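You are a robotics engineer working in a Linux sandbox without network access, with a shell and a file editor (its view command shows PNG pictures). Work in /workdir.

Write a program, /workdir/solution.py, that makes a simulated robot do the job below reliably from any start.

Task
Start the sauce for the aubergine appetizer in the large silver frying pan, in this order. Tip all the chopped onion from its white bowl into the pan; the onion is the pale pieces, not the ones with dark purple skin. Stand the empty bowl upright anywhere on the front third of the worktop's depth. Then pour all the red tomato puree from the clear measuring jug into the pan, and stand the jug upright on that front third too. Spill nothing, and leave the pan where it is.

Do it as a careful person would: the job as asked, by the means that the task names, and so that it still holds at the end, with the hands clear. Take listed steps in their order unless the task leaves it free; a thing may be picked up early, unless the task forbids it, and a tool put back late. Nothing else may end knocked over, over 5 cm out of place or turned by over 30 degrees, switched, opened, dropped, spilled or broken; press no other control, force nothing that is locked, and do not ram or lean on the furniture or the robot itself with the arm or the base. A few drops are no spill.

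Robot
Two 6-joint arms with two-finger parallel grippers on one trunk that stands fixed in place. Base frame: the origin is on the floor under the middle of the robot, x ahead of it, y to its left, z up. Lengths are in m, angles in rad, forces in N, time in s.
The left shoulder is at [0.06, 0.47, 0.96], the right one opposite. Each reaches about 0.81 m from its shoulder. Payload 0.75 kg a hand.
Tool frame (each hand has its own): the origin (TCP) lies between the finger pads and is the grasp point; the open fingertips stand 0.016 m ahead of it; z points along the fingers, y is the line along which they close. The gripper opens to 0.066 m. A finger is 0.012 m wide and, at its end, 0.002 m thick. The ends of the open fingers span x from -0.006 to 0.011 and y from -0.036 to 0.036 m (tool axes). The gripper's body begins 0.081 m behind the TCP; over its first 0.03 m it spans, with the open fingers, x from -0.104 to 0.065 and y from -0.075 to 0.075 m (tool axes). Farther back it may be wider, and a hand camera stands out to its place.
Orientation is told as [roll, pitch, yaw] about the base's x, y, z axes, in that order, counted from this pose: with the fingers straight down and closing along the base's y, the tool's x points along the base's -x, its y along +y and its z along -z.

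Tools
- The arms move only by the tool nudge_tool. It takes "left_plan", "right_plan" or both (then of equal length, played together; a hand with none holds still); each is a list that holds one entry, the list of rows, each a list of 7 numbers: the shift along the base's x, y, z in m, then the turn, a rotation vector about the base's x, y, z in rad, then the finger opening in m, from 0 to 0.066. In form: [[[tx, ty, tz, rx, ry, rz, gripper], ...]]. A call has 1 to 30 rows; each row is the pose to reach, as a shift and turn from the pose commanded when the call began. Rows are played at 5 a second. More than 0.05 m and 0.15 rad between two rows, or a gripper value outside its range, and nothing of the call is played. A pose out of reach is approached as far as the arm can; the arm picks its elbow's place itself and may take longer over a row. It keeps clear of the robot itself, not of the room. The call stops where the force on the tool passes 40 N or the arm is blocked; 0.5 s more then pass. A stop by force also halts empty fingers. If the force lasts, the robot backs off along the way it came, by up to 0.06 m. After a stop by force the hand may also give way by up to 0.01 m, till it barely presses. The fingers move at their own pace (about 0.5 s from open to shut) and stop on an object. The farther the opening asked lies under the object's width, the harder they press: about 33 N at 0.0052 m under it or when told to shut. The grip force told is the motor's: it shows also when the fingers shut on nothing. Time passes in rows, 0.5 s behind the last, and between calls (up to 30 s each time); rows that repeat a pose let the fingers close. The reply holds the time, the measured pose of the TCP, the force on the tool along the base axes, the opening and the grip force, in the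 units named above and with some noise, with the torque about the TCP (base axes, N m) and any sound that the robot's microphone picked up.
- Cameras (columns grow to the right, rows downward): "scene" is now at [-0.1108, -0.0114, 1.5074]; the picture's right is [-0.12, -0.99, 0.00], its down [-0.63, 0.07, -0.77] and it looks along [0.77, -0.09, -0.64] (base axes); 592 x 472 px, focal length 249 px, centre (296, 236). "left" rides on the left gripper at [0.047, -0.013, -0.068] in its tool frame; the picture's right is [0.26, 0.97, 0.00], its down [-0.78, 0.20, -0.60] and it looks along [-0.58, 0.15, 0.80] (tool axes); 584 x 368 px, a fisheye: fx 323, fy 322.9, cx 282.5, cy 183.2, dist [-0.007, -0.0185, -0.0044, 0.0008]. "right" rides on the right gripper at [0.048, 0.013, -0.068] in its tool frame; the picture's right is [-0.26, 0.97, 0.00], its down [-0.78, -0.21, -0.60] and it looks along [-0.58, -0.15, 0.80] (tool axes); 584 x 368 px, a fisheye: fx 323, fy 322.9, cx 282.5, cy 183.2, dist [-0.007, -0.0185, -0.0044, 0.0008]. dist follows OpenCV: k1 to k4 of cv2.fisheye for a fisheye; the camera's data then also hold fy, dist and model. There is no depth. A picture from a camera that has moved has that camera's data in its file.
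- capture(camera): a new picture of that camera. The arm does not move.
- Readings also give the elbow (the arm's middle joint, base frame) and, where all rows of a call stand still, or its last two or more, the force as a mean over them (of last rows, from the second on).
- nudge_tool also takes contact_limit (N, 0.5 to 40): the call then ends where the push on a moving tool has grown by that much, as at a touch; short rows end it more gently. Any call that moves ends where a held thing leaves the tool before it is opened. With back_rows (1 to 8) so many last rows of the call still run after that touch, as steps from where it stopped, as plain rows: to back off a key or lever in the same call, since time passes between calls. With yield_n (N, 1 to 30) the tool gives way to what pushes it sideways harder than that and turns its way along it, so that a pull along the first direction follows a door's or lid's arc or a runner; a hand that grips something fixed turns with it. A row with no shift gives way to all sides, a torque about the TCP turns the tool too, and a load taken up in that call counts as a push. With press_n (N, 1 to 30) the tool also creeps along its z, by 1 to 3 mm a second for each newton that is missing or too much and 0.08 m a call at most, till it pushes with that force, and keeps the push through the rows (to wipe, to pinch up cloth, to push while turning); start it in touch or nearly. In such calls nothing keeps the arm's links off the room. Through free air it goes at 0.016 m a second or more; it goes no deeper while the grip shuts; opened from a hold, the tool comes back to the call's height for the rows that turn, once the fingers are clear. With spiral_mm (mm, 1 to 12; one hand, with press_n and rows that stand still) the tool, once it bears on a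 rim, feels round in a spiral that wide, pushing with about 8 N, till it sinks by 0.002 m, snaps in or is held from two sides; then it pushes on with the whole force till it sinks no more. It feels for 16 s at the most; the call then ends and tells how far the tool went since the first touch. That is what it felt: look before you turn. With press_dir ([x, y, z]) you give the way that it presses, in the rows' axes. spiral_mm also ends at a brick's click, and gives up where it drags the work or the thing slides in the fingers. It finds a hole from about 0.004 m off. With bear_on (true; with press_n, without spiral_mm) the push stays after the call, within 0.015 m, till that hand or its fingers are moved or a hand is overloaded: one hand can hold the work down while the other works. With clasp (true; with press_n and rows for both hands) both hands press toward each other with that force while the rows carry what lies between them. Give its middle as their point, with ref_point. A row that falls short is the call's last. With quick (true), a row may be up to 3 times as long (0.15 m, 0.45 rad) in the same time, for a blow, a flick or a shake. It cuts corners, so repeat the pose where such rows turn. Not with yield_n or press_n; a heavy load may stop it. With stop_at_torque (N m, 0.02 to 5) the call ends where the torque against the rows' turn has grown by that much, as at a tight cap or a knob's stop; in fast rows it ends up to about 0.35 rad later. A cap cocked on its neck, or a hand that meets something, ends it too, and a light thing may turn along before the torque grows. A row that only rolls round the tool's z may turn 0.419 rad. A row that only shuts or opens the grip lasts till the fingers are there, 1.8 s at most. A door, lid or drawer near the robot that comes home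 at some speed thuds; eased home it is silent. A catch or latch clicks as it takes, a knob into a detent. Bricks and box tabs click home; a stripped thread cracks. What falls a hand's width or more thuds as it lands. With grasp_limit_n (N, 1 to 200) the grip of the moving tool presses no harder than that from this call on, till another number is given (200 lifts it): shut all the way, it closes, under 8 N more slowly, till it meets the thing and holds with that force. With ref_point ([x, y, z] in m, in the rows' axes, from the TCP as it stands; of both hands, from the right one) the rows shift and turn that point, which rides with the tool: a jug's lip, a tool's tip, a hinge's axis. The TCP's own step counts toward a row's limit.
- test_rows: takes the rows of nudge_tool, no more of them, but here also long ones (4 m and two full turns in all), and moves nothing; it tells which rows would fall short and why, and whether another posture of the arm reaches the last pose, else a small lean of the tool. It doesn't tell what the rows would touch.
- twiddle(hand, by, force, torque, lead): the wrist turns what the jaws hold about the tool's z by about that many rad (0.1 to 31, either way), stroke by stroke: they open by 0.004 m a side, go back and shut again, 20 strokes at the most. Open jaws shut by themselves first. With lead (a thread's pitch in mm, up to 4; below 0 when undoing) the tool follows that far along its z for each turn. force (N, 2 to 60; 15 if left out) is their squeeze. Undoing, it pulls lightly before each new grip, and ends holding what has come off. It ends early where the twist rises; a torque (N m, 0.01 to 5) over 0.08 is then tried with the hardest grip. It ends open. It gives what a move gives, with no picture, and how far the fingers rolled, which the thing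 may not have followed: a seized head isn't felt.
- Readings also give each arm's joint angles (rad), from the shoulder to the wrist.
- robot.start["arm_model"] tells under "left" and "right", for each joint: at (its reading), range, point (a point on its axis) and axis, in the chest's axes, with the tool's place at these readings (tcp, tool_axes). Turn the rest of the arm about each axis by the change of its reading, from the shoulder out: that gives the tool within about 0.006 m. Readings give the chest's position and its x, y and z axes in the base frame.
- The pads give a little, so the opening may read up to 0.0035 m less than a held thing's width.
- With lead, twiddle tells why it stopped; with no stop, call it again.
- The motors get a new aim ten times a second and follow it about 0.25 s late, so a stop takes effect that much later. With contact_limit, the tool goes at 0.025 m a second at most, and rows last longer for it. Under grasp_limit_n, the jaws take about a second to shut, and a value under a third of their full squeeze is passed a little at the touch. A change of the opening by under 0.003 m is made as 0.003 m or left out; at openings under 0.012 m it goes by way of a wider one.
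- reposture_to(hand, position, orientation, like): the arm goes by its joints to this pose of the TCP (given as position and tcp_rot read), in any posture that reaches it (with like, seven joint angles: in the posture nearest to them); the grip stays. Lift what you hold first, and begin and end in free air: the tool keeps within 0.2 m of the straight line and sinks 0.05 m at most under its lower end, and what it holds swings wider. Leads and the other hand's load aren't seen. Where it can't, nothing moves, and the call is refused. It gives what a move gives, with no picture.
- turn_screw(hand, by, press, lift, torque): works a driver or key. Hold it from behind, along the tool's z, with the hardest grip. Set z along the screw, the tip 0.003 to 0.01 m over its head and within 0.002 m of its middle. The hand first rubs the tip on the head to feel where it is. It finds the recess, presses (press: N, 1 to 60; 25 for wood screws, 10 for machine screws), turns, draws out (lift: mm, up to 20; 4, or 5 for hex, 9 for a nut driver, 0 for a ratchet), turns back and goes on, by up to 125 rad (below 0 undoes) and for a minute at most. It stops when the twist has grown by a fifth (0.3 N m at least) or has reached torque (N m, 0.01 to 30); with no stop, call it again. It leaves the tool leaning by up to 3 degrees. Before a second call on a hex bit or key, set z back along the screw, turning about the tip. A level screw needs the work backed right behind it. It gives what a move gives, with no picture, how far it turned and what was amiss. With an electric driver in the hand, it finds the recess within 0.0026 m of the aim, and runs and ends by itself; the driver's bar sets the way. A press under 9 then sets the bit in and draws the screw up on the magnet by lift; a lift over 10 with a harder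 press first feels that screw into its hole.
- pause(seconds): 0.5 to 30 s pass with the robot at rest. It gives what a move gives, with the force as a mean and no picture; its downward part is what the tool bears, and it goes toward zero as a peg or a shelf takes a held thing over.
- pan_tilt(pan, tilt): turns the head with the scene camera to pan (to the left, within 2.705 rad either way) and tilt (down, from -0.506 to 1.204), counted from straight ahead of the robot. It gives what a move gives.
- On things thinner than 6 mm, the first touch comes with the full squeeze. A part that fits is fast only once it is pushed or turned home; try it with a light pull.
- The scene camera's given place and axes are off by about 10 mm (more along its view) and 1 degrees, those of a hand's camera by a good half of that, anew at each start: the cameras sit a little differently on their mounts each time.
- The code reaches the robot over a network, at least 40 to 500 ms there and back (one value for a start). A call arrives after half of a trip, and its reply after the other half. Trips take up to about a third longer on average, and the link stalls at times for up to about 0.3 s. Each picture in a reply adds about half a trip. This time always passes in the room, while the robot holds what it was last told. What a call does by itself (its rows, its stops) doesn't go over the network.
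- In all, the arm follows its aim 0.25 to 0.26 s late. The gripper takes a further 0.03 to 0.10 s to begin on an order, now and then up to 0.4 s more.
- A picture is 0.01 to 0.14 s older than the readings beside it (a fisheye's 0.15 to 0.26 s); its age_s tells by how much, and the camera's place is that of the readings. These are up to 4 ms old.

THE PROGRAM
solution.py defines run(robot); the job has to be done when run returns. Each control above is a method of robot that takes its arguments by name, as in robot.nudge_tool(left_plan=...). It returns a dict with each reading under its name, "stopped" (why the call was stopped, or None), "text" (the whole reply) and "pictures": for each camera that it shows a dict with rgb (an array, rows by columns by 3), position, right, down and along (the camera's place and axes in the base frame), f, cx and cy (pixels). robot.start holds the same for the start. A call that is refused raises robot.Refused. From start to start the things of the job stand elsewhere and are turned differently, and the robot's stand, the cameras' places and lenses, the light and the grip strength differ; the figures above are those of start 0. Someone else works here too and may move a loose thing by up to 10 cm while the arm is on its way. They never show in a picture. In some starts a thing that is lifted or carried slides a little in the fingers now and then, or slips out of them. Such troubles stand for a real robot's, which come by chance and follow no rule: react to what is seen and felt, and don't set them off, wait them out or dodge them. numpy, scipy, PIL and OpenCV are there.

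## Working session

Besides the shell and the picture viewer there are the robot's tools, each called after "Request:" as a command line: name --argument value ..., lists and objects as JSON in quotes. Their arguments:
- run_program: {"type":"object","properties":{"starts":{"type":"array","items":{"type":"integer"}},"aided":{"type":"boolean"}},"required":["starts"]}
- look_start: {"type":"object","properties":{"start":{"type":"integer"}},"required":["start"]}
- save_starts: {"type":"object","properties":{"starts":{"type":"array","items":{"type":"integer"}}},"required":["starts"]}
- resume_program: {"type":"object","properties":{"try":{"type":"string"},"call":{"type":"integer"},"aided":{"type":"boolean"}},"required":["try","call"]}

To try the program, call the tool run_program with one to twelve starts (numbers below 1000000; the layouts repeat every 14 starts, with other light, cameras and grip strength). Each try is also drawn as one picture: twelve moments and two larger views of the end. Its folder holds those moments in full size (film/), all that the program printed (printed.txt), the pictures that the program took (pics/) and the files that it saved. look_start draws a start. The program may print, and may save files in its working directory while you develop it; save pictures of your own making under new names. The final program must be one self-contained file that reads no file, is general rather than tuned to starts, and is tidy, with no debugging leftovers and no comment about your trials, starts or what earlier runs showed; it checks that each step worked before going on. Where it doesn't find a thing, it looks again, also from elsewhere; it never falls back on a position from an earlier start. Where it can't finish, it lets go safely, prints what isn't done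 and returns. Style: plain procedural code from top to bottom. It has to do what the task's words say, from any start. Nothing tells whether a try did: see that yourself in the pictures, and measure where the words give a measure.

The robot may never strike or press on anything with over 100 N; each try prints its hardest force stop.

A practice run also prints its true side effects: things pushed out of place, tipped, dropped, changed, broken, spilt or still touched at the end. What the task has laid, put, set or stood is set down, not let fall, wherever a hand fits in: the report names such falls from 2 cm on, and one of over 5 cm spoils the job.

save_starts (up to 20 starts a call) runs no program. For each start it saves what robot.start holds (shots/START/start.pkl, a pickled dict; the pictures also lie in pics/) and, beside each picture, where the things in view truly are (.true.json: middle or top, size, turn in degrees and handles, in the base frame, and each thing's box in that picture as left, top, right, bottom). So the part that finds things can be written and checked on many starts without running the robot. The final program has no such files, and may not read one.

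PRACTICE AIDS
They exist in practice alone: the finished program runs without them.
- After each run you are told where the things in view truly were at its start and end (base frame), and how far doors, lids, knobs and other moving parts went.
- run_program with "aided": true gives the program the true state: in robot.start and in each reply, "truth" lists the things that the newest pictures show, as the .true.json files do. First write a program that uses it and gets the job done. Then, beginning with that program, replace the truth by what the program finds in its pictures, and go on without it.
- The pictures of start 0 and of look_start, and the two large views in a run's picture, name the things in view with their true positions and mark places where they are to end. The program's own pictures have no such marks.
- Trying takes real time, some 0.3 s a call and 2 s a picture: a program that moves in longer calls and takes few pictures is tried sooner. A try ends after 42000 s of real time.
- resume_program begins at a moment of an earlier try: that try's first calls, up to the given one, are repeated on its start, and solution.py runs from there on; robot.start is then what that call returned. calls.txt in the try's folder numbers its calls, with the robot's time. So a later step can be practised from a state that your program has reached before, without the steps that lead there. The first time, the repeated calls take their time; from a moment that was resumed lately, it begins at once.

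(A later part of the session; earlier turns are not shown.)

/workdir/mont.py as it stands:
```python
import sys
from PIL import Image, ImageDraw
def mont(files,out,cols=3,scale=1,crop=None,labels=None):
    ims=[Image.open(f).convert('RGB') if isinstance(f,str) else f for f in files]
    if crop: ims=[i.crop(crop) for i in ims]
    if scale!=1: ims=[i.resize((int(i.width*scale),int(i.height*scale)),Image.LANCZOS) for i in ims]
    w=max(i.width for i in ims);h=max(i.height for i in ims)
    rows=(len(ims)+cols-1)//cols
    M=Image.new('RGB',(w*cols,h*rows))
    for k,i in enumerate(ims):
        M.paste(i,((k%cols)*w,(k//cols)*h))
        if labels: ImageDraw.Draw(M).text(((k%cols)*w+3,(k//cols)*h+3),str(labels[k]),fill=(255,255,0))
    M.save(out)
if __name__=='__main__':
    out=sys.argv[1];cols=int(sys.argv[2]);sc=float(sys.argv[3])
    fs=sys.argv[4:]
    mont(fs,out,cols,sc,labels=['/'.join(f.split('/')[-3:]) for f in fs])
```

```bash
cd /workdir; cat build.sh; wc parts/*; cat parts/1_head.py parts/0_trace.py parts/2_see.py
```

```text
#!/bin/bash
cd /workdir; cat parts/1_head.py parts/0_trace.py parts/2_see.py parts/3_plan.py parts/4_move.py parts/5_job.py > solution.py; cp solution.py see.py
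   43   267  2356 parts/0_trace.py
  148   841  6252 parts/1_head.py
  264  1803 13881 parts/2_see.py
  132   814  6369 parts/3_plan.py
   88   461  3847 parts/4_move.py
  252  1422 11628 parts/5_job.py
  927  5608 44333 total
"""Tip the onion into the frying pan, then pour the tomato puree into it.

The head camera finds the things, a hand camera fits the rim of each vessel, and each vessel is
tipped about its lip along a path that is checked against a model of the arm.
A pose is a pair (position, rotation matrix) in the base frame. A vessel's own frame lies in the
middle of its rim with z up; the jug's x points to its spout.
"""
import cv2
import numpy as np
from scipy.ndimage import gaussian_filter, gaussian_filter1d, map_coordinates
from scipy.optimize import least_squares
from scipy.spatial.transform import Rotation

UP = np.array([0.0, 0.0, 1.0])
FINGERS_DOWN = np.diag([-1.0, 1.0, -1.0])
OPEN = 0.066

WORKTOP_HEIGHT = 0.86
WORKTOP_THICKNESS = 0.045
FRONT_THIRD = 0.25
PAN_RADIUS, PAN_HEIGHT = 0.1445, 0.06
PAN_HANDLE_END, PAN_HANDLE_HEIGHT = 0.35, 0.091
CLEARANCE = 0.025
LIP_HEIGHT = 0.015
READY = 0.07
TRAVEL_HEIGHT = 1.06
EASY = 0.6
HEAD_DIRECTIONS = ((0.0, 0.75), (0.25, 0.7), (-0.25, 0.7), (0.0, 0.5), (0.5, 0.8), (-0.5, 0.8))

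SHOULDER = {"left": np.array([0.06, 0.47, 0.96]), "right": np.array([0.06, -0.47, 0.96])}
UPPER_ARM, FOREARM, HAND_LENGTH, ELBOW_OFFSET = 0.306, 0.3, 0.2, 0.197
JOINT_LOW = np.array([-3.05, -1.81, 0.03, -3.05, -1.83, -3.05])
JOINT_HIGH = np.array([3.05, 1.22, 3.10, 3.05, 2.19, 3.05])
FINGERTIP = np.array([[0.013, 0.0412, -0.009], [0.0065, 0.034, 0.016],
                      [-0.0021, 0.033, 0.016], [-0.0079, 0.033, -0.009]])
HAND_HULL = np.array([[x, y, z] for xs, ys, zs in (
    ((-0.03, 0.03), (-0.075, 0, 0.075), (-0.081, -0.111)),
    ((-0.112, -0.065), (-0.025, 0.025), (-0.1, -0.145)),
    ((0.056,), (-0.02, 0.02), (-0.062,)),
    ((-0.04, 0.04), (-0.04, 0.04), (-0.16, -0.22))) for x in xs for y in ys for z in zs])


class Unfinished(Exception):
    """The job can't be carried on."""


# ---------------------------------------------------------------- geometry

def turn(vector):
    return Rotation.from_rotvec(vector).as_matrix()


def yaw(angle):
    return turn(np.multiply.outer(angle, UP))


def pitch(angle):
    return turn(np.multiply.outer(angle, [0.0, 1.0, 0.0]))


def swing(start, end):
    """The rotation vector that takes one frame to another."""
    return Rotation.from_matrix(end @ start.T).as_rotvec()


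def heading(vector):
    return np.arctan2(vector[1], vector[0])


def wrapped(angle):
    return (angle + np.pi) % (2 * np.pi) - np.pi


def level(angle):
    return np.array([np.cos(angle), np.sin(angle), 0.0])


def pointing(azimuth, dip):
    """Tool rotation with the fingers along an azimuth, dipped below the level, closing level."""
    return yaw(azimuth) @ pitch(dip - np.pi / 2) @ FINGERS_DOWN


def levelling(rotation):
    """The smallest turn that sets this frame's z upright."""
    axis = np.cross(rotation[:, 2], UP)
    return turn(axis * np.arccos(np.clip(rotation[2, 2], -1, 1)) / (np.linalg.norm(axis) + 1e-12))


def between(poses, step=0.03, step_turn=0.12):
    """The way through these poses, cut into steps."""
    way = [poses[0]]
    for (p0, r0), (p1, r1) in zip(poses[:-1], poses[1:]):
        whole = swing(r0, r1)
        count = int(max(np.linalg.norm(p1 - p0) / step, np.linalg.norm(whole) / step_turn) + 0.999) or 1
        shares = np.arange(1, count + 1)[:, None] / count
        way += zip(p0 + shares * (p1 - p0), turn(shares * whole) @ r0)
    return way


def ease_of_reach(hand, poses):
    """Least room to full stretch, joint ends and a straight wrist; below 0 the arm can't follow."""
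    points, frames = np.array([p for p, _ in poses]), np.array([r for _, r in poses])
    wrist = points - HAND_LENGTH * frames[:, :, 2] - SHOULDER[hand]
    distance = np.linalg.norm(wrist, axis=1)
    span = np.clip(distance, 0.05, UPPER_ARM + FOREARM - 1e-4)
    waist = np.arctan2(wrist[:, 1], wrist[:, 0])
    lean = np.arctan2(np.hypot(wrist[:, 0], wrist[:, 1]), wrist[:, 2])
    upper = lean - np.arccos((UPPER_ARM ** 2 + span ** 2 - FOREARM ** 2) / (2 * UPPER_ARM * span))
    fore = lean + np.arccos((FOREARM ** 2 + span ** 2 - UPPER_ARM ** 2) / (2 * FOREARM * span))
    tool = (yaw(waist) @ pitch(fore)).transpose(0, 2, 1) @ frames
    joints = np.c_[waist, upper - ELBOW_OFFSET, fore - upper + ELBOW_OFFSET,
                   np.unwrap(np.arctan2(tool[:, 1, 2], tool[:, 0, 2])),
                   np.arccos(np.clip(tool[:, 2, 2], -1, 1)),
                   np.unwrap(np.arctan2(tool[:, 2, 1], -tool[:, 2, 0]))]
    return min((UPPER_ARM + FOREARM - distance.max()) / 0.04,
               np.minimum(joints - JOINT_LOW, JOINT_HIGH - joints).min() / 0.25,
               (joints[:, 4].min() - 0.1) / 0.3)


# ---------------------------------------------------------------- the two vessels

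ROUND = np.linspace(-np.pi, np.pi, 120, endpoint=False)
CIRCLE = np.c_[np.cos(ROUND), np.sin(ROUND), 0 * ROUND]
DISC = np.vstack([CIRCLE * np.sqrt(share) for share in np.linspace(0.02, 1, 25)])
SPOUT = np.exp(-(ROUND / 0.31) ** 2)[:, None]

BOWL = {
    "name": "bowl", "hand": "left", "height": 0.068, "radius": 0.0766, "lip": 0.0766,
    "mark": "green", "rim": CIRCLE * (0.0766 - 0.0026 * np.cos(4 * ROUND))[:, None], "symmetry": 4,
    "telltale": np.abs(ROUND) < 4,
    "body": np.vstack([CIRCLE[::8] * r - UP * d for r, d in ((0.079, 0), (0.063, 0.04), (0.04, 0.068))]),
    "in sight": np.array([-0.055, 0, 0.13]), "look turn": 0,
    "grasp": (np.array([-0.0703, 0, -0.0125]), pitch(np.radians(-16)) @ pointing(np.pi / 2, np.pi / 4)),
    "opening": 0.04, "held width": (0.0012, 0.012), "carry": 0.11,
    "tilts": (0, 40, 125), "tilt rates": (25, 14), "rolls": (-30, -20, -40), "shakes": 2,
}
JUG = {
    "name": "jug", "hand": "right", "height": 0.119, "radius": 0.048, "lip": 0.058,
    "mark": "line", "rim": CIRCLE * (0.048 + 0.01 * SPOUT), "symmetry": 1,
    "telltale": np.abs(ROUND) < 0.4,
    "body": np.vstack([CIRCLE[::8] * r - UP * d for r, d in ((0.058, 0), (0.046, 0.06), (0.042, 0.119))]),
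    "in sight": np.array([-0.065, -0.012, 0.12]), "look turn": -55,
    "grasp": (np.array([-0.043, 0, -0.014]), pitch(np.radians(-3)) @ pointing(-np.pi / 2, np.pi / 4)),
    "opening": 0.034, "held width": (0.0012, 0.014), "carry": 0.125,
    "tilts": (0, 40, 95, 126), "tilt rates": (22, 5, 12), "rolls": (30, 20, 40), "shakes": 0,
}


import pickle
COUNT = [0]
LOG = []
TRUTH = {}
OUT = []
def note(*a):
    if not OUT:
        OUT.append(open("trace.txt", "w", buffering=1) if "/runs/" in __import__("os").getcwd() else __import__("sys").stdout)
    print(*a, file=OUT[0])
def trace(*a, picture=None):
    note("   .", *[np.round(np.asarray(x, float), 3).tolist() if isinstance(x, (np.ndarray, float, np.floating)) else x for x in a])
    if picture is not None:
        view, rim, pose = picture
        im = view["rgb"].copy()
        for p in project(view, rim @ pose[1].T + pose[0]):
            if np.abs(p).max() < 2000:
                cv2.circle(im, (int(round(p[0])), int(round(p[1]))), 1, (255, 0, 255), -1)
        COUNT[0] += 1
        cv2.imwrite("fit%02d.png" % COUNT[0], im[..., ::-1])
def trace_move(rig, h, goal):
    r = rig["reading"]; p, R = tool_pose(rig, h)
    note("t%.1f" % r["clock"], h[0], p.round(3), "err", ((p - goal[0]) * 1000).round().astype(int), np.degrees(swing(goal[1], R)).round().astype(int), "F", np.round(r[h + "_contact_force"]).astype(int),
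          "q", np.round(np.delete(r[h + "_joint angles"], 2), 1), "w", r[h + "_grip_width"], round(r[h + "_finger_force"]), r["stopped"] or "",
          *[l for l in r["text"].split("\n") if "sound" in l or "short" in l or "hear" in l])
def trace_picture(rig, camera, reply):
    for t in reply.get("truth", []):
        TRUTH[t["name"]] = t
    LOG.append({"camera": camera, "picture": reply["pictures"][camera], "truth": dict(TRUTH), "grip": dict(rig["grip"]), "mount": dict(rig["mount"]), "lean": dict(rig["lean"]), "head shift": rig["head shift"].copy(),
                "reading": {k: v for k, v in rig["reading"].items() if k not in ("pictures", "truth", "arm_model")}})
def trace_truth(rig, vessel, middle, refresh=False):
    if "truth" not in rig["robot"].start:
        return
    if refresh:
        trace_picture(rig, "scene", rig["robot"].capture(camera="scene"))
    t = TRUTH["onion bowl" if vessel is BOWL else "tomato jug"]
    true = np.array(t["centre"]) + UP * vessel["height"] / 2
    if vessel is JUG:
        true -= 0.011 * level(np.radians(t["yaw"]))
    note("   TRUE", t["centre"], "yaw", t["yaw"], "tilt", t["tilt"], t["foot_top_z"], "" if middle is None else ("ERR", ((middle - true) * 1000).round().tolist()))
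def trace_end(rig):
    pickle.dump(LOG, open("log.pkl", "wb"))


# ---------------------------------------------------------------- pictures

def read_picture(picture):
    """Add the camera's axes, brightness, greenness, redness and a mask of big dark things."""
    view = dict(picture, position=np.array(picture["position"], float))
    view["axes"] = np.array([picture["right"], picture["down"], picture["along"]]).T
    rgb = cv2.GaussianBlur(picture["rgb"].astype(np.float32), (0, 0), 0.9)
    log = np.log(rgb + 6)
    view["light"] = np.log(rgb.mean(2) + 6)
    view["green"] = log[..., 1] - log[..., 0]
    view["dark"] = -0.2 * view["light"]
    view["blue"] = log[..., 2] - log[..., 1]
    view["red"] = (log[..., 0] - log[..., 1:].max(2) > 0.45).astype(np.float32)
    dark = (rgb.max(2) < 0.38 * np.percentile(rgb.max(2), 80)).astype(np.uint8)
    dark = cv2.morphologyEx(dark, cv2.MORPH_OPEN, np.ones((11, 11)))
    view["hidden"] = cv2.dilate(dark, np.ones((7, 7))).astype(np.float32)
    return view


def project(view, points):
    x, y, z = np.moveaxis((points - view["position"]) @ view["axes"], -1, 0)
    if view.get("model") == "fisheye":
        off = np.hypot(x, y) + 1e-12
        angle = np.arctan2(off, z)
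        scale = angle * np.polyval([*view["dist"][::-1], 1], np.minimum(angle, 1.3) ** 2) / off
    else:
        scale = 1 / np.maximum(z, 1e-3)
    return np.stack([view["cx"] + view["f"] * scale * x, view["cy"] + view.get("fy", view["f"]) * scale * y], -1)


def sample(image, pixels, outside=None):
    mode = {"mode": "nearest"} if outside is None else {"cval": outside}
    return map_coordinates(image, [pixels[..., 1], pixels[..., 0]], order=1, **mode)


def plane(middle, half_x, half_y, cell):
    """A level grid of points around this middle; x runs down its rows."""
    x, y = np.meshgrid(np.arange(-half_x, half_x, cell), np.arange(-half_y, half_y, cell), indexing="ij")
    return np.stack([x, y, 0 * x], -1) + middle


def ring_scores(view, grid, radius, mark):
    """For each grid point, how well the picture shows a level ring around it.

    A "green" ring is greener inside than outside, a "dark" one darker, a "line" ring is a thin dark line.
    """
    cell = grid[0, 1, 1] - grid[0, 0, 1]
    pixels = project(view, grid)
    shown = 1 - sample(view["hidden"], pixels, outside=1)
    half = int(radius / cell) + 6
    x, y = np.mgrid[-half:half + 1, -half:half + 1] * cell
    off = np.hypot(x, y) + 1e-9
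    ring = np.exp(-((off - radius) / max(cell, 0.003)) ** 2)
    ring /= ring.sum()
    if mark == "line":
        light = sample(view["light"], pixels)
        xx, xy, yy = (gaussian_filter(light, 0.003 / cell, order) * (0.003 / cell) ** 2 for order in ((2, 0), (1, 1), (0, 2)))
        across = np.hypot(xx - yy, 2 * xy) + 1e-9
        depth = np.maximum(xx + yy + across, 0) / 2
        weight = shown * depth / (depth + 0.01) / across
        return (cv2.filter2D((xx - yy) * weight, -1, ring * (x * x - y * y) / off ** 2)
                + cv2.filter2D(2 * xy * weight, -1, ring * 2 * x * y / off ** 2))
    dx, dy = np.gradient(cv2.GaussianBlur(sample(view[mark], pixels), (0, 0), 0.003 / cell), cell)
    weight = shown / (np.hypot(dx, dy) + 3)
    return -cv2.filter2D(dx * weight, -1, ring * x / off) - cv2.filter2D(dy * weight, -1, ring * y / off)


def peaks(scores, grid, count, apart):
    """The best grid points with their scores, no two nearer than `apart`."""
    scores, found = scores.copy(), []
    for _ in range(count):
        at = np.unravel_index(scores.argmax(), scores.shape)
        found.append((grid[at], scores[at]))
        scores[np.linalg.norm(grid - grid[at], axis=-1) < apart] = -1
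    return found


def seek_outline(view, outline, mark, reach):
    """Across each pixel of a closed outline, find the mark within reach.

    Gives the offsets' directions, the pixels found, which were found and which could be seen.
    """
    along = np.roll(outline, -1, 0) - np.roll(outline, 1, 0)
    along /= np.linalg.norm(along, axis=1, keepdims=True) + 1e-9
    outward = np.c_[along[:, 1], -along[:, 0]]
    outward *= np.sign(((outline - outline.mean(0)) * outward).sum())
    offsets = np.arange(-reach - 4, reach + 4.1, 0.5)
    pixels = (outline[:, None, None] + outward[:, None, None] * offsets[:, None, None]
              + along[:, None, None] * np.arange(-2, 3)[:, None])
    if mark == "line":
        strength = gaussian_filter1d(sample(view["light"], pixels).mean(2), 2.5, order=2) / 0.002
    else:
        strength = -gaussian_filter1d(sample(view[mark], pixels).mean(2), 2, order=1) / 0.004
    hidden = sample(view["hidden"], pixels, outside=1).max(2) > 0
    strength[hidden | (np.abs(offsets) > reach)] = 0
    seen = ~hidden[:, len(offsets) // 2]
    return outward, outline + outward * offsets[strength.argmax(1), None], (strength.max(1) > 1) & seen, seen


def fit_rim(view, rim, mark, pose, slack, reaches):
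    """Move a rim onto its mark in the picture; slack is the doubt in its three shifts and three turns.

    Gives the pose, which rim points match and which could be seen.
    """
    def moved(change):
        return pose[0] + change[:3], turn(change[3:]) @ pose[1]

    def misses(change):
        middle, frame = moved(change)
        return ((project(view, rim @ frame.T + middle) - target) * outward).sum(1)

    def cost(change):
        miss = misses(change)[found] / max(0.8, reach / 5)
        return np.r_[np.sign(miss) * np.sqrt(np.log1p(miss ** 2)), change / slack]

    change = np.zeros(6)
    for reach in reaches:
        middle, frame = moved(change)
        outward, target, found, seen = seek_outline(view, project(view, rim @ frame.T + middle), mark, reach)
        change = least_squares(cost, change, x_scale=slack, max_nfev=12).x
    return moved(change), found & (np.abs(misses(change)) < reach / 2), seen


def mount_offset(view, tool):
    """How far a hand camera sits off its told place (tool axes), judged by the open fingertips, or None."""
    light = np.log(cv2.GaussianBlur(np.minimum(view["rgb"].mean(2), 130), (0, 0), 0.7) + 15)
    fingers = np.array([FINGERTIP * [1, -1, 1], FINGERTIP]) @ tool[1].T + tool[0]
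    offset = np.zeros(3)
    for reach, step in ((80, 1), (6, 0.5)):
        shifts = np.stack(np.meshgrid(*[np.arange(-reach, reach + 0.1, step)] * 2), -1).reshape(-1, 2)
        corners, weakest = [], 1
        for outline in project(view, fingers - tool[1] @ offset):
            contrast = []
            for a, b in zip(outline[:-1], outline[1:]):
                out = np.array([b[1] - a[1], a[0] - b[0]]) / np.linalg.norm(b - a)
                out *= 1.5 * np.sign(out @ ((a + b) / 2 - outline.mean(0)))
                side = (a + np.linspace(0.1, 0.9, 8)[:, None] * (b - a))[:, None] + shifts
                contrast.append(np.clip(sample(light, side + out) - sample(light, side - out), -0.5, 1).mean(0))
            best = np.sum(contrast, 0).argmax()
            corners.append(outline[1] + shifts[best])
            weakest = min(weakest, *(side[best] for side in contrast))
        fit = least_squares(lambda e: (project(view, fingers[:, 1] - tool[1] @ e) - corners).ravel(), offset)
        offset = fit.x
    trace("tips", offset * 1000, fit.fun, weakest)
    return offset if np.abs(fit.fun).max() < 3.5 and weakest > 0.07 else None


# ---------------------------------------------------------------- finding things

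def worktop_grid(height, cell=0.003):
    return plane(np.array([0.6, 0.1, WORKTOP_HEIGHT + height]), 0.42, 0.95, cell)


def find_front_edge(view):
    """The worktop's front edge as a point and the direction into the worktop, or None."""
    best = (0.3, None)
    for angle in np.radians(np.arange(-20, 21, 1)):
        grid = plane(np.zeros(3), 0.2, 0.4, 0.005) @ yaw(angle).T + [0.45, 0.1, WORKTOP_HEIGHT - WORKTOP_THICKNESS]
        pixels = project(view, grid)
        step = np.median(np.subtract(*[sample(view["light"] + view["green"], pixels[rows])
                                       for rows in (np.s_[4:], np.s_[:-4])]), axis=1)
        step = gaussian_filter1d(step, 1)
        if step.max() > best[0]:
            best = (step.max(), (grid[step.argmax() + 2].mean(0), level(angle)))
    return best[1]


def find_pan(view):
    """The middle of the pan's rim, or None."""
    grid = worktop_grid(PAN_HEIGHT)
    near, _ = peaks(ring_scores(view, grid, PAN_RADIUS, "dark"), grid, 1, 0.1)[0]
    slack = np.array([0.01, 0.01, 0.004, 0.005, 0.005, 0.01])
    (middle, _), matching, seen = fit_rim(view, CIRCLE * PAN_RADIUS, "dark", (near, np.eye(3)), slack, (4, 3))
    trace("pan?", middle, matching.sum(), seen.sum())
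    if matching.sum() < max(40, 0.45 * seen.sum()):
        return None
    ray = middle - view["position"]
    return middle + ray * (near[2] - middle[2]) / ray[2]


def find_pan_handle(view, pan):
    """The direction of the dark bar that leads away from the pan."""
    def darkness(angle):
        bar = pan + (PAN_HANDLE_HEIGHT - PAN_HEIGHT - 0.01) * UP + np.outer(np.linspace(0.22, 0.33, 12), level(angle))
        side = 0.035 * level(angle + np.pi / 2)
        left, middle, right = (sample(view["light"], project(view, bar + k * side)) for k in (-1, 0, 1))
        return np.clip(np.minimum(left, right) - middle, 0, 1.5).mean()

    return level(max(ROUND, key=darkness))


def find_bowl(view):
    """The middle of the rim of the small bowl that holds pale pieces and no dark purple ones, or None."""
    grid = worktop_grid(BOWL["height"])
    for middle, score in peaks(ring_scores(view, grid, BOWL["radius"], "green"), grid, 5, 0.1):
        inside, rim = project(view, middle + DISC * 0.03 + [0.01, 0, -0.025]), project(view, middle + CIRCLE * 0.07)
        light, green, blue = (sample(view[layer], inside) - np.median(sample(view[layer], rim))
                              for layer in ("light", "green", "blue"))
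        trace("bowl?", middle, score, np.median(light), light.std(), np.median(blue), np.percentile(green, 5), np.percentile(light, 5))
        pieces = np.median(blue) < -0.04 and light.std() > 0.05
        purple = np.mean((green < -0.12) & (light < -0.6)) > 0.03
        if score > 0.3 and pieces and not purple:
            return middle
    return None


def find_jug(view, kitchen):
    """The middle of the rim above a jug-sized patch of red beside the pan, or None."""
    grid = worktop_grid(JUG["height"])
    red = cv2.GaussianBlur(sample(view["red"], project(view, grid - 0.08 * UP)), (0, 0), 15)
    depth = depth_of(kitchen, grid)
    red[(depth < 0) | (depth > 0.35) | (pan_distances(kitchen, grid)[0] < PAN_RADIUS + 0.04)] = 0
    middle, score = peaks(red, grid, 1, 0.1)[0]
    trace("jug?", middle, score)
    return rings_near(view, JUG, middle, 0.05, 1)[0][0] if score > 0.06 else None


def rings_near(view, vessel, near, within, count):
    """The likeliest middles of this vessel's rim within a distance of a point, with their scores."""
    grid = plane(near, within + 0.1, within + 0.1, 0.002)
    scores = ring_scores(view, grid, vessel["radius"], vessel["mark"])
    scores[np.linalg.norm(grid - near, axis=-1) > within] = -1
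    return peaks(scores, grid, count, 0.03)


def best_fit(view, rim, mark, poses, slack, *schedules):
    """Fit a rim from each of these poses with each schedule of reaches; gives the best fit that stays level."""
    fits = [fit_rim(view, rim, mark, pose, slack, reaches) for pose in poses for reaches in schedules]
    return max(fits, key=lambda fit: fit[1].sum() * (fit[0][1][2, 2] > 0.98))


def find_rim(view, vessel, near):
    """Search a hand camera's picture for a vessel's rim. Gives its pose, or None, and whether its turn is sure."""
    slack = np.array([0.015, 0.015, 0.012, 0.07, 0.07, 0.2])
    rings = [ring for rise in (-0.012, 0, 0.012) for ring in rings_near(view, vessel, near + rise * UP, 0.11, 2)]
    poses = [(middle, np.eye(3)) for middle, _ in sorted(rings, key=lambda ring: -ring[1])[:4]]
    middle, frame = best_fit(view, CIRCLE * vessel["radius"], vessel["mark"], poses, slack, (12, 8), (30, 15, 8))[0]
    poses = [(middle, levelling(frame).T @ yaw(angle)) for angle in np.arange(0, 2 * np.pi / vessel["symmetry"], np.pi / 12)]
    pose, matching, seen = best_fit(view, vessel["rim"], vessel["mark"], poses, slack, (10, 5, 3, 3))
    trace("rim", pose[0], np.degrees(Rotation.from_matrix(pose[1]).as_euler("zyx"))[::-1], matching.sum(), seen.sum(), matching[vessel["telltale"]].mean(), picture=(view, vessel["rim"], pose))
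    good = (matching.sum() > max(55, 0.75 * seen.sum()) and pose[1][2, 2] > 0.98
            and abs(pose[0][2] - WORKTOP_HEIGHT - vessel["height"]) < 0.035)
    return pose if good else None, matching[vessel["telltale"]].mean() > 0.75


def confirm_rim(view, vessel, pose):
    """The rim's pose, refined in a close picture that may show only a part of it; None if it isn't there."""
    slack = np.array([0.006, 0.006, 0.005, 0.025, 0.025, 0.04])
    poses = [(pose[0] + shift, pose[1]) for shift in np.vstack([np.eye(3), -np.eye(3)]) * 0.006]
    fit, matching, seen = best_fit(view, vessel["rim"], vessel["mark"], [pose] + poses, slack, (8, 5, 3), (25, 15, 8, 5, 3))
    trace("confirm", (fit[0] - pose[0]) * 1000, np.degrees(swing(pose[1], fit[1])), matching.sum(), seen.sum(), picture=(view, vessel["rim"], fit))
    return fit if matching.sum() > max(35, 0.6 * seen.sum()) and np.linalg.norm(fit[0] - pose[0]) < 0.02 else None


def covered_share(view, vessel, pose):
    """How much of the vessel's inside a hand camera sees covered by onion or puree."""
    if vessel is JUG:
        floor = DISC * 0.04 - (vessel["height"] - 0.008) * UP
        return sample(view["red"], project(view, floor @ pose[1].T + pose[0])).mean()
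    blue = cv2.GaussianBlur(view["blue"], (0, 0), 2)
    inside, rim = (sample(blue, project(view, points @ pose[1].T + pose[0])) for points in (DISC * 0.064, CIRCLE * 0.068))
    return np.mean(inside < np.median(rim) - 0.05)
```

```bash
cd /workdir; cat parts/3_plan.py parts/4_move.py
```

```text
# ---------------------------------------------------------------- planning

def holding(vessel, pose):
    """The tool's pose when it holds the vessel at this pose."""
    return pose[0] + pose[1] @ vessel["grasp"][0], pose[1] @ vessel["grasp"][1]


def raised(pose, rise):
    return pose[0] + rise * UP, pose[1]


def standing(vessel, point):
    """The middle of the vessel's rim when it stands on the worktop under this point."""
    return np.array([point[0], point[1], WORKTOP_HEIGHT + vessel["height"]])


def backed_off(tool, distance):
    return tool[0] - distance * tool[1][:, 2], tool[1]


def pan_distances(kitchen, points):
    """Level distances of points from the pan's middle and from the line of its handle."""
    offset = (points - kitchen["pan"]) * [1, 1, 0]
    along = np.clip(offset @ kitchen["handle"], PAN_RADIUS, PAN_HANDLE_END)
    return np.linalg.norm(offset, axis=-1), np.linalg.norm(offset - along[..., None] * kitchen["handle"], axis=-1)


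def room_below(kitchen, points):
    """How far points are above the worktop, the food in the pan, its rim or its handle."""
    from_middle, from_handle = pan_distances(kitchen, points)
    heights = np.select([from_handle < 0.035, from_middle < 0.08, from_middle < PAN_RADIUS + 0.025],
                        [PAN_HANDLE_HEIGHT, 0.03, PAN_HEIGHT], 0)
    return points[..., 2] - WORKTOP_HEIGHT - heights


def carried(vessel, pose):
    """The vessel straight above this pose, high enough to pass over the pan and its handle."""
    return raised(pose, WORKTOP_HEIGHT + vessel["carry"] + vessel["height"] - pose[0][2])


def tipping(vessel, kitchen, direction, roll, tilts):
    """Tool poses that tip the vessel about its lip, from carrying height to as low over the pan as is safe.

    The vessel tips toward `direction`; its x axis is turned away from that by `roll`.
    """
    frames = yaw(direction) @ pitch(tilts) @ yaw(-roll)
    lip = vessel["lip"] * level(roll)
    homeward = level(heading(SHOULDER[vessel["hand"]] - kitchen["pan"]))
    spot = kitchen["pan"] + 0.02 * homeward - 0.025 * level(direction)
    point, frame = vessel["grasp"]
    solid = np.vstack([vessel["body"], HAND_HULL @ frame.T + point])
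    room = room_below(kitchen, spot + (solid - lip) @ frames.transpose(0, 2, 1)).min(1)
    clearance = np.interp(tilts, [0, np.pi / 4], [vessel["carry"] - PAN_HEIGHT, CLEARANCE])
    rises = np.maximum(clearance - room, LIP_HEIGHT)
    rises = np.max(rises - 0.16 * np.abs(tilts - tilts[:, None]), axis=1)
    return [holding(vessel, (spot + rise * UP - frame @ lip, frame)) for rise, frame in zip(rises, frames)]


def plan_pour(vessel, kitchen, pose):
    """The easiest way to tip the vessel that is lifted from this pose: ease, direction and roll."""
    tilts = np.radians(np.linspace(0, vessel["tilts"][-1], 12))
    lifted = holding(vessel, carried(vessel, pose))
    best = (-np.inf, 0, 0)
    for roll in np.radians(vessel["rolls"]):
        for direction in heading(pose[1][:, 0]) + roll + np.radians(np.arange(-120, 121, 6)):
            way = tipping(vessel, kitchen, direction, roll, tilts)
            way = between([holding(vessel, pose), lifted, way[0]], 0.06, 0.25) + way
            best = max(best, (ease_of_reach(vessel["hand"], way), direction, roll))
        if best[0] > EASY:
            break
    return best


def best_side(vessel, kitchen, rim):
    """The vessel's pose with x pointing from the best place to pinch its wall to the opposite side.

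    The place suits the arm, needs little turning, keeps off a jug's handle and lets it pour by its spout.
    """
    def merit(pose):
        tool, side = holding(vessel, pose), heading(pose[1][:, 0])
        spout = wrapped(heading(rim[1][:, 0]) - side)
        approach = ease_of_reach(vessel["hand"], [backed_off(tool, READY), tool])
        if (approach < 0 or room_below(kitchen, HAND_HULL @ tool[1].T + tool[0]).min() < 0.005
                or vessel is JUG and np.radians(-55) < spout < np.radians(39)):
            return -np.inf
        ease, direction, roll = plan_pour(vessel, kitchen, pose)
        askew = 3 * abs(wrapped(spout - roll)) if vessel is JUG else abs(direction - roll - side)
        return 2 * min(approach, ease, EASY) - 0.2 * askew

    poses = [(rim[0], rim[1] @ yaw(angle)) for angle in np.radians(np.arange(0, 360, 10))]
    merits = [merit(pose) for pose in poses]
    if max(merits) == -np.inf:
        raise Unfinished("the %s is out of the arm's reach" % vessel["name"])
    return poses[np.argmax(merits)]


def viewpoint(vessel, middle, misses):
    """A tool pose from which the hand camera sees the whole rim; after misses, from another side and farther off."""
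    hand = vessel["hand"]
    azimuth = heading(middle - SHOULDER[hand]) + np.radians(vessel["look turn"] + (0, 25, -25)[misses])
    frames = [pointing(azimuth + angle, dip) for dip in np.radians([80, 72, 64, 56])
              for angle in np.radians([0, -15, 15, -30, 30])]
    poses = [(middle - frame @ vessel["in sight"] * (1 + 0.15 * misses), frame) for frame in frames]
    return max(poses, key=lambda tool: min(ease_of_reach(hand, [tool]), EASY))


def depth_of(kitchen, points):
    """How far points lie behind the worktop's front edge."""
    return (points - kitchen["edge"]) @ kitchen["inward"]


def overhang(vessel, kitchen, middles):
    """How far the vessel reaches out of the front third when it stands here; below 0 it is inside."""
    return np.abs(depth_of(kitchen, middles) - FRONT_THIRD / 2) + vessel["radius"] - FRONT_THIRD / 2


def free_spot(vessel, kitchen, pose):
    """The pose close to this one that best keeps within the front third, within reach and clear of the pan."""
    spots = plane(pose[0], 0.3, 0.3, 0.005).reshape(-1, 3)
    from_middle, from_handle = pan_distances(kitchen, spots)
    outside = overhang(vessel, kitchen, spots) + 0.02
    crowded = np.maximum(PAN_RADIUS + 0.05 - from_middle, 0.037 - from_handle) + vessel["radius"]
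    costs = np.linalg.norm(spots - pose[0], axis=1) + 4 * np.maximum(outside, 0) + 3 * np.maximum(crowded, 0)

    def cost(index):
        spot = (spots[index], pose[1])
        ease = ease_of_reach(vessel["hand"], [holding(vessel, spot), holding(vessel, carried(vessel, spot))])
        return costs[index] + 0.2 * max(EASY / 2 - ease, 0)

    return spots[min(np.argsort(costs)[:500], key=cost)], pose[1]


# ---------------------------------------------------------------- moving

def tool_pose(rig, hand):
    """The hand's pose as read, turned by the lean that its camera has shown."""
    reading = rig["reading"]
    frame = Rotation.from_euler("xyz", reading[hand + "_tcp_rot"]).as_matrix() @ FINGERS_DOWN
    return np.array(reading[hand + "_position"]), rig["lean"][hand] @ frame


def follow(rig, hand, way):
    """Take the hand along poses, one a row, from the first; False if the robot stopped it.

    The soft joints trail their command. What the hand is off at a call's start is made up during the call.
    """
    ends = np.linspace(0, len(way) - 1, (len(way) + 28) // 30 + 1).round().astype(int)
    for first, last in zip(ends[:-1], ends[1:]):
        (start, start_frame), (place, frame) = way[first], tool_pose(rig, hand)
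        rows = []
        for count, (point, rotation) in enumerate(way[first + 1:last + 1], 1):
            share = count / (last - first)
            shift = point - start + share * (start - place)
            twist = swing(start_frame, turn(share * swing(frame, start_frame)) @ rotation)
            rows.append([*shift.tolist(), *twist.tolist(), rig["grip"][hand]])
        rig["reading"] = rig["robot"].nudge_tool(**{hand + "_plan": [rows]})
        trace_move(rig, hand, way[last])
        if rig["reading"]["stopped"]:
            return False
    return True


def go(rig, hand, *goals, speed=0.12, turn_speed=0.5):
    return follow(rig, hand, between([tool_pose(rig, hand), *goals], speed / 5, turn_speed / 5))


def settle(rig, hand, goal):
    """Work off what friction has left between the hand and its goal; False if it stays well off."""
    for _ in range(4):
        place, frame = tool_pose(rig, hand)
        if np.linalg.norm(goal[0] - place) < 0.003 and np.linalg.norm(swing(frame, goal[1])) < 0.03:
            break
        if not go(rig, hand, goal, speed=0.05):
            return False
    return np.linalg.norm(goal[0] - tool_pose(rig, hand)[0]) < 0.012


def travel(rig, hand, goal):
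    """Bring an empty hand to a pose; on a long way up first, then across, then down."""
    start = tool_pose(rig, hand)
    if np.linalg.norm(goal[0] - start[0]) < 0.15 and goal[0][2] > start[0][2] - 0.03:
        return go(rig, hand, goal)
    height = max(TRAVEL_HEIGHT, min(start[0][2], goal[0][2]))
    over = [raised(pose, max(0, height - pose[0][2])) for pose in (start, goal)]
    return go(rig, hand, *over, goal)


def set_grip(rig, hand, opening):
    rig["grip"][hand] = opening
    follow(rig, hand, [tool_pose(rig, hand)] * 5)


def holds(rig, vessel):
    low, high = vessel["held width"]
    return low < rig["reading"][vessel["hand"] + "_grip_width"] < high


def capture(rig, camera):
    """A new picture, with the camera's place corrected by what has been learnt about it."""
    reply = rig["robot"].capture(camera=camera)
    view = read_picture(reply["pictures"][camera])
    trace_picture(rig, camera, reply)
    if camera == "scene":
        return dict(view, position=view["position"] + rig["head shift"])
    (place, frame), lean = tool_pose(rig, camera), rig["lean"][camera]
    view.update(position=place + lean @ (view["position"] - place), axes=lean @ view["axes"])
    if camera not in rig["mount"] and rig["grip"][camera] == OPEN:
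        offset = mount_offset(view, (place, frame))
        if offset is not None:
            rig["mount"][camera] = offset
    return dict(view, position=view["position"] + frame @ rig["mount"].get(camera, np.zeros(3)))


def park(rig, hand, dip=30):
    """Bring the open hand out to its side, clear of the worktop and of the head camera's view."""
    side = np.sign(SHOULDER[hand][1])
    rig["grip"][hand] = OPEN
    return travel(rig, hand, (SHOULDER[hand] + [0.3, 0.08 * side, 0.2], pointing(-0.2 * side, np.radians(dip))))
```

```bash
cd /workdir; cat parts/5_job.py
```

```text
# ---------------------------------------------------------------- the job

def get_ready(rig):
    """Park both hands and learn how their cameras sit."""
    for hand in SHOULDER:
        for dip in (30, 45, 15, 60):
            if not park(rig, hand, dip):
                raise Unfinished("the %s hand can't move aside" % hand)
            capture(rig, hand)
            if hand in rig["mount"]:
                break


def survey(rig, vessel, stood_at, first):
    """Find the worktop's edge, the pan and the vessel with the head camera, from several directions if need be.

    An emptied vessel is sought around the place where it was stood.
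    """
    for pan, tilt in HEAD_DIRECTIONS[first:] + HEAD_DIRECTIONS[:first]:
        rig["reading"] = rig["robot"].pan_tilt(pan=pan, tilt=tilt)
        view = capture(rig, "scene")
        edge, middle = find_front_edge(view), find_pan(view)
        if edge is None or middle is None:
            continue
        kitchen = {"edge": edge[0], "inward": edge[1], "pan": middle, "handle": find_pan_handle(view, middle)}
        if stood_at is not None:
            seen = rings_near(view, vessel, stood_at, 0.14, 1)[0][0]
        else:
            seen = find_bowl(view) if vessel is BOWL else find_jug(view, kitchen)
        trace("survey", kitchen["edge"], kitchen["inward"], kitchen["pan"], kitchen["handle"], seen)
        if seen is not None:
            return kitchen, seen
    raise Unfinished("the worktop, the pan or the %s can't be seen" % vessel["name"])


def correct_head(rig, kitchen, bowl):
    """Shift the head camera and its findings so that it shows the bowl where the hand has just found it."""
    seen, score = rings_near(capture(rig, "scene"), BOWL, bowl, 0.06, 1)[0]
    if score > 0.25:
        shift = (bowl - seen) * [1, 1, 0]
        rig["head shift"] = rig["head shift"] + shift
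        kitchen.update(edge=kitchen["edge"] + shift, pan=kitchen["pan"] + shift)
    trace("head", score, rig["head shift"], "pan", kitchen["pan"], "edge", kitchen["edge"])


def levelled(rig, hand, rim):
    """Set a rim that a hand camera has seen level, and keep the turn as that hand's lean."""
    place, upright = tool_pose(rig, hand)[0], levelling(rim[1])
    rig["lean"][hand] = upright @ rig["lean"][hand]
    return place + upright @ (rim[0] - place), upright @ rim[1]


def locate(rig, vessel, middle):
    """Look for the vessel from above with its hand's camera, from other sides if need be.

    Gives the rim's pose and whether there is food in it, or None if it doesn't stand upright there.
    """
    hand, misses, found = vessel["hand"], 0, None
    rig["grip"][hand] = OPEN
    for _ in range(6):
        goal = viewpoint(vessel, middle, misses)
        travel(rig, hand, goal)
        if np.linalg.norm(goal[0] - tool_pose(rig, hand)[0]) > 0.008:
            go(rig, hand, goal)
        view = capture(rig, hand)
        rim, sure = find_rim(view, vessel, middle)
        if rim is not None:
            share = covered_share(view, vessel, rim)
            rim = levelled(rig, hand, rim)
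            trace("look", rim[0], np.degrees(heading(rim[1][:, 0])), "lean", np.degrees(swing(np.eye(3), rig["lean"][hand])), "covered", share)
            trace_truth(rig, vessel, rim[0])
            found, off, middle = (rim, share > 0.02), np.linalg.norm((rim[0] - middle)[:2]), standing(vessel, rim[0])
            if off > 0.025:
                continue
            if sure:
                break
        misses += 1
        if misses > 2:
            break
    return found


def take(rig, vessel, kitchen, rim, seen_twice):
    """Pinch the vessel's wall if a last close look still shows it there, or two looks from above agreed.

    Gives the pose that it is held at, or None.
    """
    hand, pose = vessel["hand"], best_side(vessel, kitchen, rim)
    ready = backed_off(holding(vessel, pose), READY)
    if not (go(rig, hand, raised(ready, 0.03)) and go(rig, hand, ready, speed=0.05) and settle(rig, hand, ready)):
        return None
    close = confirm_rim(capture(rig, hand), vessel, rim)
    if close is not None:
        pose = (levelled(rig, hand, close)[0], pose[1])
    elif not seen_twice:
        return None
    trace_truth(rig, vessel, pose[0])
    tool = holding(vessel, pose)
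    set_grip(rig, hand, vessel["opening"])
    for goal in (backed_off(tool, 0.055), backed_off(tool, 0.02), tool):
        if not (go(rig, hand, goal, speed=0.04) and settle(rig, hand, goal)):
            return None
    set_grip(rig, hand, 0.0)
    trace_truth(rig, vessel, pose[0], True)
    return pose if holds(rig, vessel) else None


def lift(rig, vessel, pose, spot):
    """Raise the vessel to carrying height over the free spot, edging toward that spot from the first."""
    hand, above = vessel["hand"], holding(vessel, carried(vessel, spot))
    aloft = holding(vessel, (pose[0] + np.clip(spot[0] - pose[0], -0.012, 0.012) + 0.025 * UP, pose[1]))
    done = go(rig, hand, aloft, above, speed=0.06) and holds(rig, vessel)
    if done and tool_pose(rig, hand)[0][2] < above[0][2] - 0.008:
        done = go(rig, hand, above, speed=0.06) and holds(rig, vessel)
    trace_truth(rig, vessel, None, True)
    return done


def bring_to_pan(rig, vessel, kitchen, spot, tilts):
    """Carry the vessel over the pan, following the pan if it was moved. Gives the way to tip it, or None."""
    for _ in range(3):
        ease, direction, roll = plan_pour(vessel, kitchen, spot)
        trace("plan", ease, np.degrees(direction), np.degrees(roll))
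        way = tipping(vessel, kitchen, direction, roll, tilts)
        if ease < 0 or not (go(rig, vessel["hand"], way[0], speed=0.08, turn_speed=0.35) and holds(rig, vessel)):
            return None
        pan = find_pan(capture(rig, "scene"))
        trace("pan now", pan if pan is None else (pan - kitchen["pan"]) * 1000)
        trace_truth(rig, vessel, None)
        if pan is None or not 0.03 < np.linalg.norm(pan - kitchen["pan"]) < 0.15:
            return way
        kitchen["pan"] = pan
    return None


def pour(rig, vessel, kitchen, spot):
    """Empty the vessel over the pan and bring it upright again; False if that was cut short."""
    hand = vessel["hand"]
    stages = zip(vessel["tilts"], vessel["tilts"][1:], vessel["tilt rates"])
    tilts = np.radians(np.concatenate([np.arange(start, end, rate / 5) for start, end, rate in stages]))
    way = bring_to_pan(rig, vessel, kitchen, spot, tilts)
    if way is None:
        return False
    shake = [way[np.searchsorted(tilts, tilts[-1] - np.radians(12))], way[-1]] * vessel["shakes"]
    done = follow(rig, hand, way) and follow(rig, hand, between([way[-1], *shake], 0.04, 0.11) + [way[-1]] * 20)
    trace_truth(rig, vessel, None, True)
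    reached = np.argmin([np.linalg.norm(swing(frame, tool_pose(rig, hand)[1])) for _, frame in way])
    stops = np.searchsorted(tilts, np.arange(tilts[reached], 0, -0.1))
    go(rig, hand, *[raised(way[at], 0.03) for at in stops], raised(way[0], 0.02), speed=0.2, turn_speed=0.6)
    return done


def stand(rig, vessel, spot):
    """Carry the vessel over the spot and lower it until the worktop stops it."""
    hand, tool = vessel["hand"], holding(vessel, spot)
    above = holding(vessel, carried(vessel, spot))
    if tool_pose(rig, hand)[0][2] > tool[0][2] + 0.03:
        go(rig, hand, above, speed=0.1)
        settle(rig, hand, above)
        go(rig, hand, raised(tool, 0.025), speed=0.06)
    stalls, owed = 0, 0.0
    for _ in range(30):
        height = tool_pose(rig, hand)[0][2]
        if not (holds(rig, vessel) and go(rig, hand, raised(tool, height - 0.006 - tool[0][2]))):
            return
        sunk = height - tool_pose(rig, hand)[0][2]
        stalls, owed = (stalls + 1 if sunk < 0.002 else 0), owed + 0.006 - sunk
        if stalls >= (2 if height - tool[0][2] < 0.008 else 3):
            break
    trace_truth(rig, vessel, None, True)
    go(rig, hand, raised(tool_pose(rig, hand), np.clip(owed - 0.005, 0, 0.02)))
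    trace_truth(rig, vessel, None, True)


def let_go(rig, vessel):
    """Open the fingers, draw the hand back the way it came and raise it over the rim."""
    hand = vessel["hand"]
    set_grip(rig, hand, vessel["opening"])
    clear = backed_off(tool_pose(rig, hand), 0.06)
    go(rig, hand, clear, raised(clear, max(0, WORKTOP_HEIGHT + vessel["height"] + 0.06 - clear[0][2])), speed=0.06)


def empty_and_stand(rig, vessel, stood_at=None):
    """Empty a vessel into the pan and stand it on the front third, until a look from above shows both done.

    stood_at is the last known place of a vessel that is emptied already. Gives the place where it stands.
    """
    hand, surveys, pours = vessel["hand"], 0, int(stood_at is not None)
    middle = last_rim = None
    for _ in range(8):
        if middle is None:
            kitchen, middle = survey(rig, vessel, stood_at, surveys)
            surveys += 1
        found = locate(rig, vessel, middle)
        if found is None:
            middle = None
            park(rig, hand)
            continue
        rim, filled = found
        middle, emptied = standing(vessel, rim[0]), pours > 0 and not filled
        if emptied and overhang(vessel, kitchen, middle) < 0:
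            park(rig, hand)
            return middle
        if pours > 2 and not emptied:
            raise Unfinished("some food stays in the %s" % vessel["name"])
        if vessel is BOWL and pours == 0:
            correct_head(rig, kitchen, middle)
        seen_twice = last_rim is not None and np.linalg.norm(rim[0] - last_rim[0]) < 0.01
        pose, last_rim = take(rig, vessel, kitchen, rim, seen_twice), rim
        if pose is not None:
            last_rim, spot = None, free_spot(vessel, kitchen, pose)
            if lift(rig, vessel, pose, spot) and not emptied and pour(rig, vessel, kitchen, spot):
                pours += 1
            if holds(rig, vessel):
                spot = free_spot(vessel, kitchen, spot)
                stand(rig, vessel, spot)
                middle = standing(vessel, spot[0])
            stood_at = middle if pours else None
        if rig["grip"][hand] < OPEN:
            let_go(rig, vessel)
    raise Unfinished("the %s could not be emptied and stood down" % vessel["name"])


def check_places(rig, places):
    """With the hands clear, see that both vessels are still on the front third; see to one that isn't."""
    for _ in range(2):
        in_place = True
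        for index, vessel in enumerate((BOWL, JUG)):
            kitchen, seen = survey(rig, vessel, places[index], 0)
            trace("places", (seen - places[index]) * 1000, overhang(vessel, kitchen, seen) * 1000)
            if overhang(vessel, kitchen, seen) > 0:
                places[index], in_place = empty_and_stand(rig, vessel, places[index]), False
        if in_place:
            return


def run(robot):
    rig = {"robot": robot, "reading": robot.start, "grip": {"left": OPEN, "right": OPEN},
           "lean": {"left": np.eye(3), "right": np.eye(3)}, "mount": {}, "head shift": np.zeros(3)}
    steps, places = ["onion tipped and bowl stood", "puree poured and jug stood", "last check"], []
    try:
        get_ready(rig)
        for vessel in (BOWL, JUG):
            places.append(empty_and_stand(rig, vessel))
        check_places(rig, places)
        print("Done: onion and puree are in the pan; bowl and jug stand on the front third.")
    except (Unfinished, robot.Refused) as reason:
        print("Not done: %s (%s)." % ("; ".join(steps[len(places):]), reason))
        for hand in SHOULDER:
            if rig["grip"][hand] > 0:
                park(rig, hand)
    trace_end(rig)
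```

```bash
cd /workdir; ls runs | tail -20; cat ends.py; cat brief.py; cat show.sh; python3 ends.py runs/015_*28* runs/015_*38* runs/015_*41*
```

```text
012_start17
012_start21
013_start14
014_start17
014_start21
014_start32
014_start34
014_start37
015_start14
015_start28
015_start29
015_start30
015_start31
015_start33
015_start35
015_start36
015_start38
015_start39
015_start40
015_start41
import sys,pickle
from t23 import *
from mont import mont
from PIL import Image
ims=[];lab=[]
for d in sys.argv[1:]:
    L=pickle.load(open(d+'/log.pkl','rb'))
    l=[e for e in L if e['camera']=='left'][-1]; r=[e for e in L if e['camera']=='right'][-1]; s=[e for e in L if e['camera']=='scene'][-1]
    v=read_picture(s['picture']); c=project(v,truths(s['truth'])[0]).round().astype(int)
    ims+=[Image.fromarray(l['picture']['rgb']).crop((130,0,450,240)),Image.fromarray(r['picture']['rgb']).crop((130,0,450,240)),Image.fromarray(v['rgb']).crop((c[0]-120,c[1]-60,c[0]+120,c[1]+50)).resize((524,240),Image.LANCZOS)]
W=Image.new('RGB',(1164,240*len(ims)//3))
for k,i in enumerate(ims): W.paste(i,(320*(k%3),240*(k//3)))
W.save('v/m.png')
import sys,re
for d in sys.argv[1:]:
    print('==',d[5:]); out=[]; w=''
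    for l in open(d+'/trace.txt'):
        m=re.search(r'w (0\.\d+) (\d+)',l)
        if l.startswith('t') and m:
            w='w%.1f/%s'%(float(m[1])*1000,m[2])
            if 'stopped' in l or 'sound' in l: out.append('\n !!'+l[:8]+l[m.end():].strip()[:110]+'\n')
        elif 'TRUE' in l:
            t=re.search(r'tilt (\d+) \[([\d.]+)',l); e=re.search(r"'ERR', (\[.*\])",l)
            out.append(('E'+e[1].replace('.0','').replace(' ','') if e else '')+('' if w.startswith('w6') and float(w[1:].split('/')[0])>60 else 't%s z%s %s'%(t[1],t[2][1:],w))+';')
        elif '. look' in l: out.append('look(c%s)'%l.split()[-1])
        elif '. confirm' in l: out.append('conf(%s/%s)'%tuple(l.split()[-2:]))
        elif '. survey' in l: out.append('\n survey')
        elif '. plan' in l: out.append('plan(%.1f)'%float(l.split()[2]))
        elif '. pan now' in l: out.append('pan'+re.sub(r'\.\d+| ','',l[12:].strip()))
        elif '. places' in l: out.append('places'+re.sub(r'\.\d+| ','',l[11:].strip()))
    print(*out)
#!/bin/bash
sed -e 's/ F \[[^]]*\]//' -e 's/ q \[[^]]*\]//' "$1"/trace.txt | cut -c1-${2:-150}
```

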